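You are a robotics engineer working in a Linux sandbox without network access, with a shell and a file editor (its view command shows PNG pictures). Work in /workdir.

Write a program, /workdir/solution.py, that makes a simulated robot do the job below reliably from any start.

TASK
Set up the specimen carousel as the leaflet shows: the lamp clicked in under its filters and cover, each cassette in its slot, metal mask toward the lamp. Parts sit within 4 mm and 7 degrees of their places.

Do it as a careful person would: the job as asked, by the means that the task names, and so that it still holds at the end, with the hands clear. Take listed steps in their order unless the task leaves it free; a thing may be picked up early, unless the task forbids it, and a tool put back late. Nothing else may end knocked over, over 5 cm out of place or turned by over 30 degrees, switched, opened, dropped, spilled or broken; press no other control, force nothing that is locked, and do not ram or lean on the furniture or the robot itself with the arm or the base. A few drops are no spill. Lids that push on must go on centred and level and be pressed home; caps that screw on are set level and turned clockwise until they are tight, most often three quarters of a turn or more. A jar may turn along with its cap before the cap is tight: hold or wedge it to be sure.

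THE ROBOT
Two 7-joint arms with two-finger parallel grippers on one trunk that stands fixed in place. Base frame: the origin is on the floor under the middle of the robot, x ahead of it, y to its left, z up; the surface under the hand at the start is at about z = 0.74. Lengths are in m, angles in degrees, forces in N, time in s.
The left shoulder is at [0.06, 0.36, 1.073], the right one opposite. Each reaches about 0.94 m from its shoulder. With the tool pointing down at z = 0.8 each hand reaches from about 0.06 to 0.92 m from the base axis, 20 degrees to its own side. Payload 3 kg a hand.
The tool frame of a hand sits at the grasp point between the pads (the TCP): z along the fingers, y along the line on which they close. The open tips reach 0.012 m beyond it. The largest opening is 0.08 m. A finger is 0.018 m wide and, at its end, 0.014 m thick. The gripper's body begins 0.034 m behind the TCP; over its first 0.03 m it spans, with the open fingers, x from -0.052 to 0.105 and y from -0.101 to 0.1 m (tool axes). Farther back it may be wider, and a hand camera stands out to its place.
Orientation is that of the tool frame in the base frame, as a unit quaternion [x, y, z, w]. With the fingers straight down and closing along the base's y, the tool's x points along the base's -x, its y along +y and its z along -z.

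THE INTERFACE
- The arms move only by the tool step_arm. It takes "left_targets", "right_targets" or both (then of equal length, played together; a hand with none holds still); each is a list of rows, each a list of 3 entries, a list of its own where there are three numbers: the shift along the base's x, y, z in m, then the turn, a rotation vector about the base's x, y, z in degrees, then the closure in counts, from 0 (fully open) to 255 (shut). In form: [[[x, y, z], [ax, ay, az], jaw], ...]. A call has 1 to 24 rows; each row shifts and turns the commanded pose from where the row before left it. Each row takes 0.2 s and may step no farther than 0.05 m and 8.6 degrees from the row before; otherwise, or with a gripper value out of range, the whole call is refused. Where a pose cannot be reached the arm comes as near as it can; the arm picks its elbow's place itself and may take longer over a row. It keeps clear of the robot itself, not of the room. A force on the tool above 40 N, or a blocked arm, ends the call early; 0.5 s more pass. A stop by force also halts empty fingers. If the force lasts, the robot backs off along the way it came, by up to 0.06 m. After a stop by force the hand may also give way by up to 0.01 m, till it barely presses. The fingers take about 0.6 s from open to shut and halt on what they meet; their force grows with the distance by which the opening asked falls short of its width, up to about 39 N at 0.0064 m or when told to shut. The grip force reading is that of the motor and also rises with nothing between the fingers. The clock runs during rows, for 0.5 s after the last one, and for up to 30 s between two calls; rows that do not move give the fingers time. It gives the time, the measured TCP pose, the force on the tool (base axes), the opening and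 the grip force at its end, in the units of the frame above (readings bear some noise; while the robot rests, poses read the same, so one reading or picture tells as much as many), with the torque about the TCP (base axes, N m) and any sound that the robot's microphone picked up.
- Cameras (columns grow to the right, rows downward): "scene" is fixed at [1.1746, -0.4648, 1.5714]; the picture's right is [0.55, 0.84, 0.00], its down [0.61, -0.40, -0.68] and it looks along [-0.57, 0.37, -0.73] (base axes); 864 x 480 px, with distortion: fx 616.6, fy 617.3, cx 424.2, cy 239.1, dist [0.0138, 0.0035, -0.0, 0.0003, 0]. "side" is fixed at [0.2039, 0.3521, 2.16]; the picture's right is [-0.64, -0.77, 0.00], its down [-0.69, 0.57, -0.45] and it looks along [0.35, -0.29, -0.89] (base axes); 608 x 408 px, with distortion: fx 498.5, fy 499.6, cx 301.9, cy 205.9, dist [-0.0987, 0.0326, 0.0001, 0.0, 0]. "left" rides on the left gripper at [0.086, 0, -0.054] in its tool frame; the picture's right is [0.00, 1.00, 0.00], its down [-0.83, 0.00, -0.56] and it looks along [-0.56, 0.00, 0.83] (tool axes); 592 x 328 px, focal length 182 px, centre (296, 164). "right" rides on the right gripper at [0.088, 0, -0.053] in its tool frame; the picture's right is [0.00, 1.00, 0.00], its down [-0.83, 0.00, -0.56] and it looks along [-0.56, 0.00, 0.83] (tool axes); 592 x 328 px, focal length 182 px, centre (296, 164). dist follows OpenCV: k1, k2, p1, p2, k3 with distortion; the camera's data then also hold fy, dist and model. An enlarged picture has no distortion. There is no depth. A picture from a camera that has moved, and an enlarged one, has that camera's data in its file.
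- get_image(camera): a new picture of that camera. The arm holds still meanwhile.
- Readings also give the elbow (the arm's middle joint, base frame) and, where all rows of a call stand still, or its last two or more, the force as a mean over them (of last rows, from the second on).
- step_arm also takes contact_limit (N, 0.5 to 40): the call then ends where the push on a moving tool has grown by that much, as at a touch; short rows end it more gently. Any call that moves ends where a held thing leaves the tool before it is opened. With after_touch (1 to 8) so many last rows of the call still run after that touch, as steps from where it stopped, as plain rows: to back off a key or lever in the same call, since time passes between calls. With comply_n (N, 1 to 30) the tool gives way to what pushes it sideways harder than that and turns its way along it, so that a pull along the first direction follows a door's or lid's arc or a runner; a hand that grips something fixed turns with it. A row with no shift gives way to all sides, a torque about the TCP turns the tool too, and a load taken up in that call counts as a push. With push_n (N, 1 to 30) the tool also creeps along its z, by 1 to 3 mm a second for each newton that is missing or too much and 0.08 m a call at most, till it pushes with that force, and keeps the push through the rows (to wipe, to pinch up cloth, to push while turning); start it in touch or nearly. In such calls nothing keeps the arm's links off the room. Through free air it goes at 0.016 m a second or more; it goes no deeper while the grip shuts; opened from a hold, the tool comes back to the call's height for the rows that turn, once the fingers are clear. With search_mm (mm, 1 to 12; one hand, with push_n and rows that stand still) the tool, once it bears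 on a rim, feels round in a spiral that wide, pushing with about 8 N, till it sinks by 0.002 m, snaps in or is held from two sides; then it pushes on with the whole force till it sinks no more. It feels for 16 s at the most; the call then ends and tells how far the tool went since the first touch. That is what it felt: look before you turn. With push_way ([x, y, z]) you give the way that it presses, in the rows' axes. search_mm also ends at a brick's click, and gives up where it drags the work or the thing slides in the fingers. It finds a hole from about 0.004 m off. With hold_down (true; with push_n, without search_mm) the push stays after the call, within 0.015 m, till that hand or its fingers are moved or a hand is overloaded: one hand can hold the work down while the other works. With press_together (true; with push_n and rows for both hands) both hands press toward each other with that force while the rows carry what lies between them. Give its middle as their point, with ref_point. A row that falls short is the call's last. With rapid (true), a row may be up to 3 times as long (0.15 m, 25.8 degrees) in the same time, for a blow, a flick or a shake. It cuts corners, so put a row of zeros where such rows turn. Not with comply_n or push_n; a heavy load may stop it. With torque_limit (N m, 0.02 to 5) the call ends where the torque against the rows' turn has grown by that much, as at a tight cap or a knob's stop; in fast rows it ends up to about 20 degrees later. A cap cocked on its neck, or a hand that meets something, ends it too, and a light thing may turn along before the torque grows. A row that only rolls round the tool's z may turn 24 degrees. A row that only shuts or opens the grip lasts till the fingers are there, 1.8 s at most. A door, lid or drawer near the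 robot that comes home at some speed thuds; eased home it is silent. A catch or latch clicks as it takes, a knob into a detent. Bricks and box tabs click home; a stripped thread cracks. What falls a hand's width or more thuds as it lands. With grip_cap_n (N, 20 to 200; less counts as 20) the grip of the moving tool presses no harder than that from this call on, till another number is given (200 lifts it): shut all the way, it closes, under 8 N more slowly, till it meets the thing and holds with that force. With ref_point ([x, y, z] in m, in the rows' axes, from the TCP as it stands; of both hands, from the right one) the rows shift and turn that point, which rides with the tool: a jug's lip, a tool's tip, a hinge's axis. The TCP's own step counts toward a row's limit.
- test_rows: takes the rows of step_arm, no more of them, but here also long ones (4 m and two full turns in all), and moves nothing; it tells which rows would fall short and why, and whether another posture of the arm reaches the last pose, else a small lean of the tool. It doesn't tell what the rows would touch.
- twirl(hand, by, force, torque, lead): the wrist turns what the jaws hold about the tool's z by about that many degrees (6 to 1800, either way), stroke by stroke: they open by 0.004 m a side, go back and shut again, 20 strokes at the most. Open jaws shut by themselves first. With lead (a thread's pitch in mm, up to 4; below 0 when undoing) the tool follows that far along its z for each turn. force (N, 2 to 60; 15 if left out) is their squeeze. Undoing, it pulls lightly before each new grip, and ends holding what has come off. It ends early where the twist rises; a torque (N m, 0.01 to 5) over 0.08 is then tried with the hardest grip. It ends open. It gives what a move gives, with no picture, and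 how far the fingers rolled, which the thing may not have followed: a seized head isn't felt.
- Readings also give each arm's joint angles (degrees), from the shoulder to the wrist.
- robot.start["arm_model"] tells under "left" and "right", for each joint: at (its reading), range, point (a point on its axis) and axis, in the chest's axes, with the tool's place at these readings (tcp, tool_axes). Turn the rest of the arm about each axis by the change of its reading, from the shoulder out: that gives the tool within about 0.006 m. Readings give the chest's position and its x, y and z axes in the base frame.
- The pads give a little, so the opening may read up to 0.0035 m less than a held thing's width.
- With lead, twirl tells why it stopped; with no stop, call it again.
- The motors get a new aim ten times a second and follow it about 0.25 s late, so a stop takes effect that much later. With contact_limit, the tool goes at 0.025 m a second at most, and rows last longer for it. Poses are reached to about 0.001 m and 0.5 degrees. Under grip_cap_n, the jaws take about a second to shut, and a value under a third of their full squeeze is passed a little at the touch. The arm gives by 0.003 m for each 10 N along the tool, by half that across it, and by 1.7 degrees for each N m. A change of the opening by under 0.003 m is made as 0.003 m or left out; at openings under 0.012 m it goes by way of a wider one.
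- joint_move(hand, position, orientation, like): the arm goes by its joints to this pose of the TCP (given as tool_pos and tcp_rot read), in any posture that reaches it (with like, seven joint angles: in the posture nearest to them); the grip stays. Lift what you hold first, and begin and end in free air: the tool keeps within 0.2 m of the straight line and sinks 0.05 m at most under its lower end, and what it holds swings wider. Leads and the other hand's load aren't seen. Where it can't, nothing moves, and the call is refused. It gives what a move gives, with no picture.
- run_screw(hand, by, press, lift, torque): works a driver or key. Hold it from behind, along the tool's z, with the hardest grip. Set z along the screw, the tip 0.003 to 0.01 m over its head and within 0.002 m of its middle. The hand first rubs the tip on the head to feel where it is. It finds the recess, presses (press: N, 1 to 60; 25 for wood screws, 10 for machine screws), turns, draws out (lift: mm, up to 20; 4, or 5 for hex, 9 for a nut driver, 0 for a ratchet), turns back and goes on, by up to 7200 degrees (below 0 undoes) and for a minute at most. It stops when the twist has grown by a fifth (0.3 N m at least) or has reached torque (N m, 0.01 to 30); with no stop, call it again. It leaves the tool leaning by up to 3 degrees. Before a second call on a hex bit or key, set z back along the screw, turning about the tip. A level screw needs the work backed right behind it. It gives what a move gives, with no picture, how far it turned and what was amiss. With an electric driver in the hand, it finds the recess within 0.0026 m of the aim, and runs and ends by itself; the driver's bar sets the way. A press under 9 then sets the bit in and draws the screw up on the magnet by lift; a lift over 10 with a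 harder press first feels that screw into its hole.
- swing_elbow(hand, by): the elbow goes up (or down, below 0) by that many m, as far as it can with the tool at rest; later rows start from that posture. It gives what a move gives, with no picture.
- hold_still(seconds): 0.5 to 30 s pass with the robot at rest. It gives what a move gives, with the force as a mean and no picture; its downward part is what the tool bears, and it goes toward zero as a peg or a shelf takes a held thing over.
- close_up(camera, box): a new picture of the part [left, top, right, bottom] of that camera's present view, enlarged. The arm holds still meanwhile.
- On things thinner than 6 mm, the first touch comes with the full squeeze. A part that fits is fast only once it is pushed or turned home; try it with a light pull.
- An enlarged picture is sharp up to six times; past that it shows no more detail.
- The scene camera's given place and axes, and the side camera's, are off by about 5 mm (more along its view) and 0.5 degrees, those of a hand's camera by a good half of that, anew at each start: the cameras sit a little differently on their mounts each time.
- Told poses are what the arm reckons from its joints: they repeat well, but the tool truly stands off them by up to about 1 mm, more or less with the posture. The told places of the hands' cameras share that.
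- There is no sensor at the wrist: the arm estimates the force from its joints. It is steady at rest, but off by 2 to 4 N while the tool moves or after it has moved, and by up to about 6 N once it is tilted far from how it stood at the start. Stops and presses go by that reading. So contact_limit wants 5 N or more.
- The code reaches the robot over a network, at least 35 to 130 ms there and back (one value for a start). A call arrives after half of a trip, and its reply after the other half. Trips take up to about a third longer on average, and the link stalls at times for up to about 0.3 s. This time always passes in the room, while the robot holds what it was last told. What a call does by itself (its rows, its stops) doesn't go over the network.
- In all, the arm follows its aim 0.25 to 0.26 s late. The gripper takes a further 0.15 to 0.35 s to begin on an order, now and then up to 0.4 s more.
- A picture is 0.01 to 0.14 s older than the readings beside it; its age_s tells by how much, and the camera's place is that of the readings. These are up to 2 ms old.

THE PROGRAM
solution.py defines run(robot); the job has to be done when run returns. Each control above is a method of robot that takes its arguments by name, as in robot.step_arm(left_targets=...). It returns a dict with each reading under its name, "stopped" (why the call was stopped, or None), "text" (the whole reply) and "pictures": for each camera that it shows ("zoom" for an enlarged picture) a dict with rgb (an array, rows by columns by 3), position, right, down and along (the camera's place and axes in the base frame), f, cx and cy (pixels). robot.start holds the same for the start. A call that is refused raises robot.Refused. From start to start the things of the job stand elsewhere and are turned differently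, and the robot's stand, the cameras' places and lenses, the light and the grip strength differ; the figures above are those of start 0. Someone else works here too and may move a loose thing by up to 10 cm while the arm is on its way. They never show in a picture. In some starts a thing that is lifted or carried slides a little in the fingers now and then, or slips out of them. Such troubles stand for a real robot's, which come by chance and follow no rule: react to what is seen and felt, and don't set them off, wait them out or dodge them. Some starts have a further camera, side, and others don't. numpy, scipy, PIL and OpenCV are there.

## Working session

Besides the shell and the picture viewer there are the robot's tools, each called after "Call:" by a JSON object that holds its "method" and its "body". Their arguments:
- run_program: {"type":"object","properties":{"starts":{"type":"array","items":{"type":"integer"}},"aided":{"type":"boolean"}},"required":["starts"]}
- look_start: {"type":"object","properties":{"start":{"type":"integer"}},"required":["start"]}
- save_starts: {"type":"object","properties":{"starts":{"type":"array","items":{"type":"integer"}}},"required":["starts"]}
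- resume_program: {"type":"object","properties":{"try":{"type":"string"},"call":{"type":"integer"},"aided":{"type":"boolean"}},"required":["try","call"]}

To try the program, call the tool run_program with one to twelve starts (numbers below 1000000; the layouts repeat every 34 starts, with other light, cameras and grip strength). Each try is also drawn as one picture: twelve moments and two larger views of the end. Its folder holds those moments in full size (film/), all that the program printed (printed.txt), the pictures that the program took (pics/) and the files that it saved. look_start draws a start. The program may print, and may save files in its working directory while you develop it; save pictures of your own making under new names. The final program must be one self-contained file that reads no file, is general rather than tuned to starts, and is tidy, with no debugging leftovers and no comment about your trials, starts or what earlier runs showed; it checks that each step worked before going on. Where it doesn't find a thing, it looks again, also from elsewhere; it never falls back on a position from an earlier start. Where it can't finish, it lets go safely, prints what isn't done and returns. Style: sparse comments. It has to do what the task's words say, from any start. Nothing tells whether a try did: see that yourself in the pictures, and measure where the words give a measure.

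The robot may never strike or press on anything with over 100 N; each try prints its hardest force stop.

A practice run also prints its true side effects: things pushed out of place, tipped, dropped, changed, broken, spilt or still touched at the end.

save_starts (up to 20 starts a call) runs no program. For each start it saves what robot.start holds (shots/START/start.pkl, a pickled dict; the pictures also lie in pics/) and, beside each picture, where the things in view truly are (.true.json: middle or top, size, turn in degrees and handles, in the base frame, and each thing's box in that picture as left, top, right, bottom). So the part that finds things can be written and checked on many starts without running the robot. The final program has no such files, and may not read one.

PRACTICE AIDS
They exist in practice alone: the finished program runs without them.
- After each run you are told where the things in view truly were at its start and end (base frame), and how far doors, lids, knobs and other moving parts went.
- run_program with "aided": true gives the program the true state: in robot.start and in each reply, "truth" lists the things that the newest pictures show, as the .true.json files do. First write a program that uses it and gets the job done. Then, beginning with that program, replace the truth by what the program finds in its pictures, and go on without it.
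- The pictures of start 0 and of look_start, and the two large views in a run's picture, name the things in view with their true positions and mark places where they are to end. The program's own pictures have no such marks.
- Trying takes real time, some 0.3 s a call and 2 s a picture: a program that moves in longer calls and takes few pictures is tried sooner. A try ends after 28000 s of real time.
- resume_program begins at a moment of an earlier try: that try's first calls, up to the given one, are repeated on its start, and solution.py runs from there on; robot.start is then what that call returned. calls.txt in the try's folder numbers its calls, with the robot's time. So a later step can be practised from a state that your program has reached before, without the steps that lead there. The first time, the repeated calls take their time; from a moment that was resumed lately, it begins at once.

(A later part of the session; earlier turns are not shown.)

Call:
{"method": "run_program", "body": {"starts": [2,7,5,13,15,16,17,18,26,29], "aided": true}}

```text
start 2: the program ran to its end; ended at 1011 s after 775 calls; force stops 0; side effects: gs tee was pushed out of place; picture: runs/020_start2/film.png
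truly, at the start (base frame, m): specimen carousel middle [0.68, -0.092, 0.769], turned -167.0 degrees; panel cassette middle [0.494, 0.223, 0.76], turned 94.0 degrees; swatch cassette middle [0.657, 0.164, 0.756], turned 144.0 degrees; swatch cassette middle [0.756, 0.139, 0.754], turned -131.0 degrees; swatch cassette middle [0.526, 0.276, 0.756], turned 159.0 degrees; swatch cassette middle [0.484, 0.031, 0.746], turned -101.0 degrees; swatch cassette middle [0.55, 0.092, 0.753], turned 156.0 degrees; swatch cassette middle [0.628, 0.214, 0.765], turned 34.0 degrees; swatch cassette middle [0.645, 0.047, 0.758], turned 16.0 degrees; swatch cassette middle [0.791, 0.251, 0.75], turned 55.0 degrees; narrow filter middle [0.66, -0.315, 0.792], turned 52.0 degrees; wide filter middle [0.693, -0.407, 0.801], turned 88.0 degrees; lamp cover middle [0.547, -0.307, 0.759], turned 78.0 degrees; xenon lamp middle [0.588, -0.403, 0.791], turned 88.0 degrees; parts tray middle [0.615, 0.16, 0.75], turned 78.0 degrees; leaflet middle [0.364, -0.427, 0.873], turned 89.0 degrees
truly, at the end (base frame, m): specimen carousel middle [0.68, -0.092, 0.769], turned -167.0 degrees; panel cassette middle [0.638, -0.031, 0.83], turned 33.0 degrees; swatch cassette middle [0.608, -0.072, 0.83], turned 73.0 degrees; swatch cassette middle [0.611, -0.124, 0.83], turned 113.0 degrees; swatch cassette middle [0.351, -0.026, 0.757], turned -140.0 degrees; swatch cassette middle [0.698, -0.168, 0.83], turned -166.0 degrees; swatch cassette middle [0.74, -0.139, 0.83], turned -127.0 degrees; swatch cassette middle [0.628, 0.197, 0.757], turned 67.0 degrees; swatch cassette middle [0.645, 0.048, 0.758], turned 16.0 degrees; swatch cassette middle [0.791, 0.252, 0.75], turned 54.0 degrees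; narrow filter middle [0.68, -0.094, 0.829], turned 73.0 degrees; wide filter middle [0.68, -0.094, 0.831], turned 138.0 degrees; lamp cover middle [0.679, -0.094, 0.893], turned 131.0 degrees; leaflet middle [0.364, -0.427, 0.873], turned 89.0 degrees
sim 1011 real 2143 cpu 150 troubles 9 OFF: yellow 332.5mm 88deg, blue 322.3mm 154deg, pink 146.6mm 94deg, teal 299.3mm 90deg

start 7: the program ran to its end; ended at 902 s after 741 calls; force stops 0; side effects: none; picture: runs/020_start7/film.png
truly, at the start (base frame, m): specimen carousel middle [0.638, 0.089, 0.769], turned 12.0 degrees; panel cassette middle [0.772, -0.121, 0.759], turned 71.0 degrees; swatch cassette middle [0.776, -0.187, 0.754], turned 32.0 degrees; swatch cassette middle [0.562, -0.103, 0.764], turned -173.0 degrees; swatch cassette middle [0.662, -0.278, 0.757], turned 1.0 degrees; swatch cassette middle [0.59, -0.206, 0.751], turned -160.0 degrees; swatch cassette middle [0.483, -0.137, 0.752], turned 119.0 degrees; swatch cassette middle [0.669, -0.241, 0.76], turned -9.0 degrees; swatch cassette middle [0.643, -0.124, 0.757], turned -84.0 degrees; swatch cassette middle [0.538, -0.294, 0.754], turned -46.0 degrees; narrow filter middle [0.669, 0.345, 0.792], turned -111.0 degrees; wide filter middle [0.535, 0.386, 0.801], turned -87.0 degrees; lamp cover middle [0.716, 0.265, 0.759], turned 38.0 degrees; xenon lamp middle [0.639, 0.392, 0.791], turned -87.0 degrees; teal t-shirt middle [0.679, -0.396, 0.771], its own corners (two of the hem, then the upper outer ends) [[0.69, -0.428, 0.749], [0.697, -0.402, 0.741], [0.764, -0.337, 0.741], [0.579, -0.423, 0.742]], the middle of its top edge [0.661, -0.352, 0.742], 22% lying open; parts tray middle [0.635, -0.16, 0.75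], turned -90.0 degrees
truly, at the end (base frame, m): specimen carousel middle [0.638, 0.089, 0.769], turned 12.0 degrees; panel cassette middle [0.678, 0.026, 0.83], turned -148.0 degrees; swatch cassette middle [0.71, 0.066, 0.83], turned -108.0 degrees; swatch cassette middle [0.708, 0.119, 0.83], turned -68.0 degrees; swatch cassette middle [0.673, 0.157, 0.83], turned -28.0 degrees; swatch cassette middle [0.622, 0.163, 0.83], turned 12.0 degrees; swatch cassette middle [0.578, 0.137, 0.83], turned 52.0 degrees; swatch cassette middle [0.562, 0.088, 0.83], turned 92.0 degrees; swatch cassette middle [0.581, 0.04, 0.83], turned 131.0 degrees; swatch cassette middle [0.627, 0.013, 0.83], turned 172.0 degrees; narrow filter middle [0.637, 0.091, 0.829], turned -154.0 degrees; wide filter middle [0.638, 0.091, 0.831], turned -143.0 degrees; lamp cover middle [0.638, 0.09, 0.893], turned 33.0 degrees; xenon lamp middle [0.638, 0.09, 0.83], turned -107.0 degrees
sim 902 real 1185 cpu 98 troubles 0 ALL IN PLACE

start 5: the program ran to its end; ended at 1054 s after 880 calls; force stops 0; side effects: none; picture: runs/020_start5/film.png
truly, at the start (base frame, m): specimen carousel middle [0.701, 0.015, 0.769], turned -169.0 degrees; panel cassette middle [0.687, -0.336, 0.801], turned -90.0 degrees; swatch cassette middle [0.64, -0.172, 0.754], turned 11.0 degrees; swatch cassette middle [0.6, -0.185, 0.801], turned -90.0 degrees; swatch cassette middle [0.54, -0.293, 0.754], turned 63.0 degrees; swatch cassette middle [0.649, -0.291, 0.785], turned 51.0 degrees; swatch cassette middle [0.762, -0.218, 0.801], turned 126.0 degrees; swatch cassette middle [0.711, -0.297, 0.751], turned 179.0 degrees; swatch cassette middle [0.749, -0.266, 0.763], turned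 -137.0 degrees; swatch cassette middle [0.6, -0.335, 0.801], turned -90.0 degrees; narrow filter middle [0.668, 0.229, 0.792], turned 14.0 degrees; wide filter middle [0.61, 0.305, 0.801], turned -90.0 degrees; lamp cover middle [0.642, 0.383, 0.755], turned 62.0 degrees; xenon lamp middle [0.715, 0.305, 0.791], turned -90.0 degrees; parts tray middle [0.685, 0.25, 0.749], turned -90.0 degrees; parts tray middle [0.685, -0.26, 0.75], turned -90.0 degrees
truly, at the end (base frame, m): specimen carousel middle [0.701, 0.015, 0.769], turned -169.0 degrees; panel cassette middle [0.662, 0.079, 0.83], turned 31.0 degrees; swatch cassette middle [0.629, 0.039, 0.83], turned 70.0 degrees; swatch cassette middle [0.63, -0.013, 0.83], turned 111.0 degrees; swatch cassette middle [0.664, -0.052, 0.83], turned 151.0 degrees; swatch cassette middle [0.715, -0.061, 0.83], turned -169.0 degrees; swatch cassette middle [0.76, -0.034, 0.83], turned -129.0 degrees; swatch cassette middle [0.777, 0.015, 0.83], turned -89.0 degrees; swatch cassette middle [0.759, 0.063, 0.83], turned -49.0 degrees; swatch cassette middle [0.6, -0.335, 0.801], turned -90.0 degrees; narrow filter middle [0.702, 0.014, 0.829], turned -35.0 degrees; wide filter middle [0.701, 0.013, 0.831], turned -123.0 degrees; lamp cover middle [0.7, 0.013, 0.893], turned 3.0 degrees; xenon lamp middle [0.701, 0.014, 0.83], turned -123.0 degrees
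sim 1054 real 1138 cpu 200 troubles 9 OFF: teal 439.4mm 81deg

start 13: the program ran to its end; ended at 464 s after 405 calls; force stops 0; side effects: none; picture: runs/020_start13/film.png
truly, at the start (base frame, m): specimen carousel middle [0.71, 0.072, 0.769], turned -87.0 degrees; panel cassette middle [0.729, -0.294, 0.767], turned -61.0 degrees; swatch cassette middle [0.847, -0.271, 0.753], turned 70.0 degrees; swatch cassette middle [0.674, -0.339, 0.754], turned -104.0 degrees; swatch cassette middle [0.82, -0.134, 0.755], turned 179.0 degrees; swatch cassette middle [0.673, -0.132, 0.753], turned -10.0 degrees; swatch cassette middle [0.607, -0.219, 0.764], turned -159.0 degrees; swatch cassette middle [0.748, -0.118, 0.754], turned -15.0 degrees; swatch cassette middle [0.745, -0.233, 0.751], turned 168.0 degrees; swatch cassette middle [0.587, -0.35, 0.749], turned -108.0 degrees; narrow filter middle [0.657, 0.211, 0.792], turned -6.0 degrees; wide filter middle [0.6, 0.358, 0.801], turned -91.0 degrees; lamp cover middle [0.702, 0.289, 0.759], turned -84.0 degrees; xenon lamp middle [0.705, 0.356, 0.791], turned -91.0 degrees; parts tray middle [0.674, 0.302, 0.749], turned -91.0 degrees; teal t-shirt middle [0.728, -0.447, 0.77], its own corners (two of the hem, then the upper outer ends) [[0.74, -0.478, 0.749], [0.747, -0.452, 0.741], [0.814, -0.387, 0.741], [0.629, -0.473, 0.741]], the middle of its top edge [0.711, -0.403, 0.742], 21% lying open
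truly, at the end (base frame, m): specimen carousel middle [0.71, 0.072, 0.769], turned -87.0 degrees; panel cassette middle [0.729, -0.295, 0.766], turned -60.0 degrees; swatch cassette middle [0.847, -0.271, 0.753], turned 70.0 degrees; swatch cassette middle [0.673, -0.342, 0.753], turned -98.0 degrees; swatch cassette middle [0.82, -0.134, 0.755], turned 179.0 degrees; swatch cassette middle [0.673, -0.132, 0.753], turned -10.0 degrees; swatch cassette middle [0.607, -0.219, 0.764], turned -159.0 degrees; swatch cassette middle [0.748, -0.118, 0.754], turned -15.0 degrees; swatch cassette middle [0.745, -0.233, 0.751], turned 168.0 degrees; swatch cassette middle [0.45, 0.0, 0.746], turned -30.0 degrees; narrow filter middle [0.712, 0.073, 0.829], turned -14.0 degrees; wide filter middle [0.712, 0.072, 0.831], turned -66.0 degrees; lamp cover middle [0.713, 0.073, 0.893], turned -89.0 degrees; xenon lamp middle [0.712, 0.072, 0.83], turned -112.0 degrees
sim 464 real 685 cpu 73 troubles 9 OFF: black 354.4mm 173deg, red 332.6mm 97deg, green 353.0mm 90deg, yellow 183.4mm 87deg, purple 249.6mm 92deg, orange 384.1mm 112deg, blue 277.5mm 93d

start 15: the program ran to its end; ended at 1083 s after 864 calls; force stops 0; side effects: none; picture: runs/020_start15/film.png
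truly, at the start (base frame, m): specimen carousel middle [0.628, 0.001, 0.769], turned -106.0 degrees; panel cassette middle [0.621, -0.4, 0.754], turned 40.0 degrees; swatch cassette middle [0.577, -0.205, 0.763], turned -104.0 degrees; swatch cassette middle [0.693, -0.37, 0.76], turned -4.0 degrees; swatch cassette middle [0.646, -0.398, 0.762], turned -40.0 degrees; swatch cassette middle [0.528, -0.245, 0.8], turned -80.0 degrees; swatch cassette middle [0.552, -0.26, 0.801], turned -90.0 degrees; swatch cassette middle [0.579, -0.254, 0.751], turned 173.0 degrees; swatch cassette middle [0.658, -0.179, 0.765], turned -92.0 degrees; swatch cassette middle [0.438, -0.366, 0.746], turned 179.0 degrees; narrow filter middle [0.711, 0.206, 0.792], turned -84.0 degrees; wide filter middle [0.465, 0.272, 0.796], turned 86.0 degrees; lamp cover middle [0.637, 0.21, 0.759], turned -37.0 degrees; xenon lamp middle [0.665, 0.305, 0.791], turned -90.0 degrees; parts tray middle [0.635, 0.25, 0.749], turned -90.0 degrees; teal t-shirt middle [0.678, -0.497, 0.77], its own corners (two of the hem, then the upper outer ends) [[0.69, -0.528, 0.748], [0.697, -0.502, 0.741], [0.764, -0.437, 0.741], [0.579, -0.523, 0.741]], the middle of its top edge [0.663, -0.453, 0.741], 21% lying open
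truly, at the end (base frame, m): specimen carousel middle [0.628, 0.001, 0.769], turned -106.0 degrees; panel cassette middle [0.553, -0.004, 0.83], turned 94.0 degrees; swatch cassette middle [0.574, -0.051, 0.83], turned 134.0 degrees; swatch cassette middle [0.62, -0.074, 0.83], turned 174.0 degrees; swatch cassette middle [0.671, -0.062, 0.83], turned -146.0 degrees; swatch cassette middle [0.702, -0.021, 0.83], turned -107.0 degrees; swatch cassette middle [0.698, 0.031, 0.83], turned -66.0 degrees; swatch cassette middle [0.662, 0.069, 0.83], turned -26.0 degrees; swatch cassette middle [0.611, 0.074, 0.83], turned 14.0 degrees; swatch cassette middle [0.568, 0.046, 0.83], turned 54.0 degrees; narrow filter middle [0.629, 0.001, 0.829], turned -113.0 degrees; wide filter middle [0.629, 0.001, 0.831], turned 15.0 degrees; lamp cover middle [0.629, 0.001, 0.893], turned -46.0 degrees; xenon lamp middle [0.629, 0.001, 0.83], turned -131.0 degrees
sim 1082 real 1130 cpu 162 troubles 1 ALL IN PLACE

start 16: the program ran to its end; ended at 1065 s after 915 calls; force stops 0; side effects: none; picture: runs/020_start16/film.png
truly, at the start (base frame, m): specimen carousel middle [0.532, 0.054, 0.769], turned 15.0 degrees; panel cassette middle [0.682, -0.296, 0.754], turned -169.0 degrees; swatch cassette middle [0.787, -0.159, 0.752], turned 93.0 degrees; swatch cassette middle [0.595, -0.216, 0.763], turned 51.0 degrees; swatch cassette middle [0.743, -0.081, 0.755], turned 6.0 degrees; swatch cassette middle [0.683, -0.198, 0.764], turned 11.0 degrees; swatch cassette middle [0.695, -0.233, 0.763], turned -119.0 degrees; swatch cassette middle [0.66, -0.159, 0.76], turned 162.0 degrees; swatch cassette middle [0.644, -0.36, 0.762], turned -172.0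 degrees; swatch cassette middle [0.481, -0.317, 0.753], turned -51.0 degrees; narrow filter middle [0.71, 0.376, 0.792], turned 95.0 degrees; wide filter middle [0.531, 0.302, 0.801], turned 140.0 degrees; lamp cover middle [0.661, 0.291, 0.759], turned 2.0 degrees; xenon lamp middle [0.652, 0.36, 0.791], turned -93.0 degrees; parts tray middle [0.633, -0.204, 0.75], turned -92.0 degrees; teal t-shirt middle [0.677, -0.448, 0.767], its own corners (two of the hem, then the upper outer ends) [[0.691, -0.479, 0.747], [0.697, -0.454, 0.741], [0.765, -0.387, 0.741], [0.578, -0.474, 0.741]], the middle of its top edge [0.663, -0.404, 0.741], 22% lying open
truly, at the end (base frame, m): specimen carousel middle [0.532, 0.054, 0.769], turned 15.0 degrees; panel cassette middle [0.575, -0.007, 0.83], turned -145.0 degrees; swatch cassette middle [0.604, 0.035, 0.83], turned -105.0 degrees; swatch cassette middle [0.6, 0.086, 0.83], turned -65.0 degrees; swatch cassette middle [0.563, 0.124, 0.83], turned -25.0 degrees; swatch cassette middle [0.513, 0.128, 0.83], turned 15.0 degrees; swatch cassette middle [0.469, 0.099, 0.83], turned 55.0 degrees; swatch cassette middle [0.456, 0.049, 0.83], turned 95.0 degrees; swatch cassette middle [0.478, 0.002, 0.83], turned 135.0 degrees; swatch cassette middle [0.525, -0.021, 0.83], turned 175.0 degrees; narrow filter middle [0.532, 0.055, 0.829], turned 47.0 degrees; wide filter middle [0.531, 0.054, 0.831], turned 104.0 degrees; lamp cover middle [0.532, 0.054, 0.893], turned -16.0 degrees
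sim 1065 real 1084 cpu 120 troubles 3 ALL IN PLACE

start 17: the program ran to its end; ended at 1031 s after 802 calls; force stops 0; side effects: none; picture: runs/020_start17/film.png
truly, at the start (base frame, m): specimen carousel middle [0.648, 0.091, 0.769], turned -100.0 degrees; panel cassette middle [0.577, -0.102, 0.756], turned -180.0 degrees; swatch cassette middle [0.619, -0.195, 0.781], turned -27.0 degrees; swatch cassette middle [0.649, -0.124, 0.766], turned -2.0 degrees; swatch cassette middle [0.738, -0.168, 0.761], turned -10.0 degrees; swatch cassette middle [0.601, -0.198, 0.765], turned -113.0 degrees; swatch cassette middle [0.684, -0.286, 0.756], turned 58.0 degrees; swatch cassette middle [0.805, -0.121, 0.755], turned -166.0 degrees; swatch cassette middle [0.698, -0.229, 0.766], turned 44.0 degrees; swatch cassette middle [0.483, -0.203, 0.746], turned 32.0 degrees; narrow filter middle [0.798, 0.418, 0.792], turned -157.0 degrees; wide filter middle [0.607, 0.326, 0.801], turned -3.0 degrees; lamp cover middle [0.747, 0.484, 0.754], turned -8.0 degrees; xenon lamp middle [0.72, 0.385, 0.791], turned -90.0 degrees; parts tray middle [0.685, -0.16, 0.75], turned -90.0 degrees; parts tray middle [0.689, 0.33, 0.749], turned -90.0 degrees
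truly, at the end (base frame, m): specimen carousel middle [0.648, 0.091, 0.769], turned -100.0 degrees; panel cassette middle [0.421, 0.071, 0.745], turned 150.0 degrees; swatch cassette middle [0.601, 0.033, 0.83], turned 139.0 degrees; swatch cassette middle [0.65, 0.015, 0.83], turned 180.0 degrees; swatch cassette middle [0.698, 0.033, 0.83], turned -140.0 degrees; swatch cassette middle [0.724, 0.077, 0.83], turned -100.0 degrees; swatch cassette middle [0.716, 0.128, 0.83], turned -60.0 degrees; swatch cassette middle [0.813, -0.131, 0.756], turned 161.0 degrees; swatch cassette middle [0.624, 0.162, 0.83], turned 20.0 degrees; swatch cassette middle [0.584, 0.129, 0.83], turned 60.0 degrees; narrow filter middle [0.65, 0.091, 0.829], turned 159.0 degrees; wide filter middle [0.65, 0.091, 0.831], turned -36.0 degrees; lamp cover middle [0.649, 0.09, 0.893], turned -69.0 degrees
sim 1031 real 999 cpu 114 troubles 9 OFF: black 175.7mm 88deg, blue 332.2mm 179deg

start 18: the program ran to its end; ended at 1042 s after 926 calls; force stops 0; side effects: none; picture: runs/020_start18/film.png
truly, at the start (base frame, m): specimen carousel middle [0.663, 0.158, 0.769], turned -97.0 degrees; panel cassette middle [0.58, -0.015, 0.754], turned 30.0 degrees; swatch cassette middle [0.655, -0.106, 0.763], turned -140.0 degrees; swatch cassette middle [0.681, -0.032, 0.753], turned -14.0 degrees; swatch cassette middle [0.674, -0.145, 0.751], turned -1.0 degrees; swatch cassette middle [0.669, -0.248, 0.755], turned 139.0 degrees; swatch cassette middle [0.781, -0.113, 0.753], turned -48.0 degrees; swatch cassette middle [0.78, 0.013, 0.751], turned 59.0 degrees; swatch cassette middle [0.59, -0.118, 0.751], turned 16.0 degrees; swatch cassette middle [0.434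, -0.201, 0.746], turned 32.0 degrees; narrow filter middle [0.714, 0.451, 0.792], turned 33.0 degrees; wide filter middle [0.463, 0.39, 0.796], turned -134.0 degrees; lamp cover middle [0.656, 0.38, 0.759], turned -68.0 degrees; xenon lamp middle [0.657, 0.452, 0.791], turned -95.0 degrees; parts tray middle [0.623, 0.4, 0.749], turned -95.0 degrees; parts tray middle [0.635, -0.11, 0.75], turned -90.0 degrees
truly, at the end (base frame, m): specimen carousel middle [0.663, 0.158, 0.769], turned -97.0 degrees; panel cassette middle [0.59, 0.141, 0.83], turned 103.0 degrees; swatch cassette middle [0.619, 0.098, 0.83], turned 143.0 degrees; swatch cassette middle [0.668, 0.083, 0.83], turned -177.0 degrees; swatch cassette middle [0.716, 0.103, 0.83], turned -137.0 degrees; swatch cassette middle [0.737, 0.149, 0.83], turned -97.0 degrees; swatch cassette middle [0.728, 0.2, 0.83], turned -57.0 degrees; swatch cassette middle [0.781, 0.013, 0.751], turned 59.0 degrees; swatch cassette middle [0.634, 0.228, 0.83], turned 23.0 degrees; swatch cassette middle [0.596, 0.193, 0.83], turned 63.0 degrees; narrow filter middle [0.665, 0.159, 0.829], turned -15.0 degrees; wide filter middle [0.664, 0.158, 0.831], turned 178.0 degrees; lamp cover middle [0.663, 0.158, 0.893], turned -95.0 degrees
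sim 1042 real 1091 cpu 145 troubles 9 OFF: blue 249.9mm 92deg

start 26: the program ran to its end; ended at 816 s after 649 calls; force stops 0; side effects: none; picture: runs/020_start26/film.png
truly, at the start (base frame, m): specimen carousel middle [0.596, 0.155, 0.769], turned 75.0 degrees; panel cassette middle [0.781, -0.18, 0.753], turned -48.0 degrees; swatch cassette middle [0.594, -0.037, 0.753], turned 28.0 degrees; swatch cassette middle [0.582, -0.233, 0.756], turned -142.0 degrees; swatch cassette middle [0.704, -0.241, 0.757], turned 17.0 degrees; swatch cassette middle [0.626, -0.025, 0.765], turned 3.0 degrees; swatch cassette middle [0.639, -0.212, 0.764], turned 81.0 degrees; swatch cassette middle [0.677, -0.024, 0.752], turned -173.0 degrees; swatch cassette middle [0.712, -0.027, 0.765], turned 0.0 degrees; swatch cassette middle [0.486, -0.216, 0.752], turned 35.0 degrees; narrow filter middle [0.751, 0.273, 0.787], turned 145.0 degrees; wide filter middle [0.44, 0.422, 0.796], turned -125.0 degrees; lamp cover middle [0.707, 0.533, 0.755], turned -178.0 degrees; xenon lamp middle [0.665, 0.455, 0.791], turned -90.0 degrees; teal t-shirt middle [0.679, -0.348, 0.769], its own corners (two of the hem, then the upper outer ends) [[0.69, -0.379, 0.748], [0.696, -0.353, 0.741], [0.765, -0.288, 0.741], [0.579, -0.373, 0.742]], the middle of its top edge [0.663, -0.303, 0.742], 22% lying open; parts tray middle [0.635, 0.4, 0.749], turned -90.0 degrees
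truly, at the end (base frame, m): specimen carousel middle [0.596, 0.155, 0.769], turned 75.0 degrees; panel cassette middle [0.671, 0.162, 0.83], turned -85.0 degrees; swatch cassette middle [0.65, 0.21, 0.83], turned -45.0 degrees; swatch cassette middle [0.601, 0.23, 0.83], turned -5.0 degrees; swatch cassette middle [0.551, 0.217, 0.83], turned 35.0 degrees; swatch cassette middle [0.522, 0.174, 0.83], turned 75.0 degrees; swatch cassette middle [0.524, 0.122, 0.83], turned 115.0 degrees; swatch cassette middle [0.563, 0.086, 0.83], turned 155.0 degrees; swatch cassette middle [0.614, 0.082, 0.83], turned -165.0 degrees; swatch cassette middle [0.657, 0.112, 0.83], turned -125.0 degrees; narrow filter middle [0.596, 0.155, 0.829], turned 141.0 degrees; wide filter middle [0.595, 0.154, 0.831], turned -166.0 degrees; lamp cover middle [0.595, 0.154, 0.893], turned 174.0 degrees; xenon lamp middle [0.595, 0.155, 0.83], turned -139.0 degrees
sim 816 real 905 cpu 96 troubles 0 ALL IN PLACE

start 29: the program ran to its end; ended at 966 s after 750 calls; force stops 0; side effects: none; picture: runs/020_start29/film.png
truly, at the start (base frame, m): specimen carousel middle [0.675, 0.045, 0.769], turned -90.0 degrees; panel cassette middle [0.54, -0.091, 0.752], turned -164.0 degrees; swatch cassette middle [0.704, -0.155, 0.759], turned 173.0 degrees; swatch cassette middle [0.803, -0.141, 0.755], turned -11.0 degrees; swatch cassette middle [0.728, -0.217, 0.751], turned -32.0 degrees; swatch cassette middle [0.622, -0.184, 0.761], turned 156.0 degrees; swatch cassette middle [0.71, -0.342, 0.755], turned 160.0 degrees; swatch cassette middle [0.652, -0.229, 0.751], turned 11.0 degrees; swatch cassette middle [0.629, -0.119, 0.761], turned 171.0 degrees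; swatch cassette middle [0.546, -0.266, 0.755], turned -72.0 degrees; narrow filter middle [0.668, 0.169, 0.787], turned -174.0 degrees; wide filter middle [0.48, 0.287, 0.796], turned -57.0 degrees; lamp cover middle [0.705, 0.257, 0.759], turned 145.0 degrees; xenon lamp middle [0.715, 0.355, 0.791], turned -90.0 degrees; parts tray middle [0.685, 0.3, 0.749], turned -90.0 degrees; parts tray middle [0.685, -0.21, 0.75], turned -90.0 degrees
truly, at the end (base frame, m): specimen carousel middle [0.675, 0.045, 0.769], turned -90.0 degrees; panel cassette middle [0.604, 0.019, 0.83], turned 110.0 degrees; swatch cassette middle [0.639, -0.019, 0.83], turned 150.0 degrees; swatch cassette middle [0.689, -0.03, 0.83], turned -170.0 degrees; swatch cassette middle [0.734, -0.004, 0.83], turned -130.0 degrees; swatch cassette middle [0.752, 0.045, 0.83], turned -90.0 degrees; swatch cassette middle [0.734, 0.093, 0.83], turned -50.0 degrees; swatch cassette middle [0.689, 0.119, 0.83], turned -10.0 degrees; swatch cassette middle [0.638, 0.111, 0.83], turned 30.0 degrees; swatch cassette middle [0.602, 0.071, 0.83], turned 70.0 degrees; narrow filter middle [0.676, 0.046, 0.829], turned -170.0 degrees; wide filter middle [0.676, 0.045, 0.831], turned -18.0 degrees; lamp cover middle [0.675, 0.044, 0.893], turned 112.0 degrees; xenon lamp middle [0.676, 0.045, 0.83], turned -117.0 degrees
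sim 965 real 1020 cpu 114 troubles 1 OFF: teal 3.1mm 2deg
```

```bash
cd /workdir; ls; wc -l src/*; for n in 2 5 13 17 18; do echo "== $n"; grep -E '!!|trails_cloth|REFUSED' runs/020_start$n/log.txt | cut -c1-200; done
```

```text
__pycache__
build.py
collect.py
data
dev.py
ds.py
ed.py
kin0.py
lib.py
m1.py
m2.py
m3.py
m4.py
meas.py
mk.sh
mock.py
mont.py
pics
rec.py
runs
shots
solution.py
src
st.py
start0
t_a.py
t_blue.py
t_dbg.py
t_dims.py
t_hand.py
t_insp.py
t_kin.py
t_lean.py
t_near.py
t_order.py
t_ov.py
t_rack.py
t_ring.py
t_s.py
t_show.py
t_stand.py
t_top.py
t_vis.py
ts.sh
tv.sh
v
xc.py
xp.py
  151 src/a_geometry.py
  259 src/b_arm.py
  335 src/c_shapes.py
  125 src/d_camera.py
  290 src/e_vision.py
  167 src/f_plan.py
  668 src/g_job.py
 1995 total
== 2
 245.6 !! the green cassette isn't where it was
 674.5     trails_cloth True
 685.5     trails_cloth True
 695.9     trails_cloth True
 705.3     trails_cloth True
 714.5     trails_cloth True
 724.0     trails_cloth True
 733.4     trails_cloth True
 745.1    REFUSED joint_move it found no way there; nothing moved left [42.   1.6 87.2] [  37.6   10.6    1.1  142.    97.5   34.  -140.2] from [array([ -8.5,  16.6,  -2.8, 116.2,  32. ,  81.6,  39.7]
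 781.0 !! the right hand missed the yellow cassette
 809.6 !! the fingers missed the yellow cassette
 822.0 !! the yellow cassette isn't where it was
 880.4 !! the fingers missed the yellow cassette
 890.4 !! the yellow cassette has shifted
 903.3 !! the yellow cassette isn't where it was
 953.0 !! the fingers missed the yellow cassette
1006.2 !! the yellow cassette isn't where it was
1010.8 !! Not done: yellow cassette, teal cassette, pink cassette, blue cassette
== 5
 296.4    REFUSED joint_move it found no way there; nothing moved right [42.  -3.5 91.2] [  35.7    2.7    1.2  145.8   88.8   34.2 -131.8] from [array([-24.9, -41.8,  -0.1, 143.4,   0. ,  78.4,  53.4
 535.3    REFUSED joint_move it found no way there; nothing moved right [42.  -1.2 93.2] [  36.7    1.8    1.2  144.4   92.4   36.8 -132.9] from [array([-24.2, -42. ,  -0.6, 143.6,  -0.4,  78.2,   9.9
 660.2 !! the teal cassette isn't where it was
 692.7 !! the teal cassette isn't where it was
 720.0 !! the teal cassette isn't where it was
 755.3 !! the teal cassette isn't where it was
 786.1 !! the teal cassette isn't where it was
 818.6 !! the teal cassette isn't where it was
 850.4 !! the teal cassette isn't where it was
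 882.8 !! the teal cassette isn't where it was
 989.7    REFUSED joint_move it found no way there; nothing moved left [ 77.6   1.5 100.8] [  26.7   46.4   -0.4   60.2   -4.    65.1 -151.4] from [array([ 29.3,  10.2,   5.7,  81.6,  18.4,  57.5, -39
1049.6 !! the teal cassette isn't where it was
1053.5 !! Not done: teal cassette
== 13
 171.1 !! the wide filter slipped out of the left hand
 282.2     trails_cloth True
 293.5     trails_cloth False
 321.2 !! the fingers missed the green cassette
 334.0 !! the fingers missed the green cassette
 345.6 !! the fingers missed the green cassette
 381.7 !! the fingers missed the green cassette
 396.8 !! the fingers missed the green cassette
 409.0 !! the fingers missed the green cassette
 446.1 !! the fingers missed the green cassette
 460.6 !! the fingers missed the green cassette
 463.6 !! Not done: green cassette, red cassette, black cassette, orange cassette, purple cassette, yellow cassette, teal cassette, pink cassette, blue cassette
== 17
 335.8    REFUSED joint_move it found no way there; nothing moved right [42.  -1.6 87. ] [  38.    10.8    1.1  141.8   96.8   33.1 -139.2] from [array([-25.2, -41.9,   0.2, 143.5,   0.2,  78.4, -69. 
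 405.9 !! the fingers missed the black cassette
 419.9 !! the fingers missed the black cassette
 440.1 !! the fingers missed the black cassette
 489.5 !! the fingers missed the black cassette
 504.9 !! the fingers missed the black cassette
 542.0 !! the left arm fell short: stopped (right hand): the held thing left the tool; the commanded pose is now the measured one
 548.9 !! the black cassette slipped out of the right hand
 596.1 !! the black cassette slipped out of the left hand
 623.1     trails_cloth True
 634.0     trails_cloth False
 815.6    REFUSED joint_move it found no way there; nothing moved left [ 53.7   0.6 149.8] [  31.5   -6.4    0.8   79.5   17.5   64.8 -127.5] from [array([ 32.6,   3.1,   0.8, 146.9,  93. ,  39.1,  40
 864.5    REFUSED joint_move it found no way there; nothing moved right [42.  -2.5 86.1] [  36.9   11.7    1.2  142.2   97.6   33.6 -141.6] from [array([-25.5, -42. ,   0.5, 143.6,   0.1,  78.3, -69. 
1027.3 !! the blue cassette slipped out of the right hand
1031.0 !! Not done: black cassette, blue cassette
== 18
 229.5 !! the red cassette slipped out of the left hand
 465.2 !! the orange cassette isn't where it was
 585.5     trails_cloth False
 659.8    REFUSED joint_move it found no way there; nothing moved right [42.  -2.2 86.4] [  37.3   11.4    1.2  142.1   97.5   33.5 -141.1] from [array([-24.7, -42. ,  -0.3, 143.5,  -0.1,  78.4, -68.7
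 694.4 !! the yellow cassette slipped out of the left hand
 782.2    REFUSED joint_move it found no way there; nothing moved left [ 71.7  10.2 100.7] [  17.1   32.     5.7   82.3   -3.4   66.8 -203. ] from [array([ 40.3,  -6.7,  -2.5,  83.4,  60.8,  56.5, -49
 885.1    REFUSED joint_move it found no way there; nothing moved right [39.  -4.2 96.4] [  36.2   -9.8    2.6  152.3   81.4   33.8 -120.5] from [array([-24.6, -41.8,  -0.3, 143.4,  -0.2,  78.5,  37.6
 933.6 !! no hand gets at the blue cassette
 949.3 !! no hand gets at the blue cassette
 967.2 !! no hand gets at the blue cassette
 992.5 !! no hand gets at the blue cassette
1011.5 !! no hand gets at the blue cassette
1032.8 !! no hand gets at the blue cassette
1042.0 !! Not done: blue cassette
```

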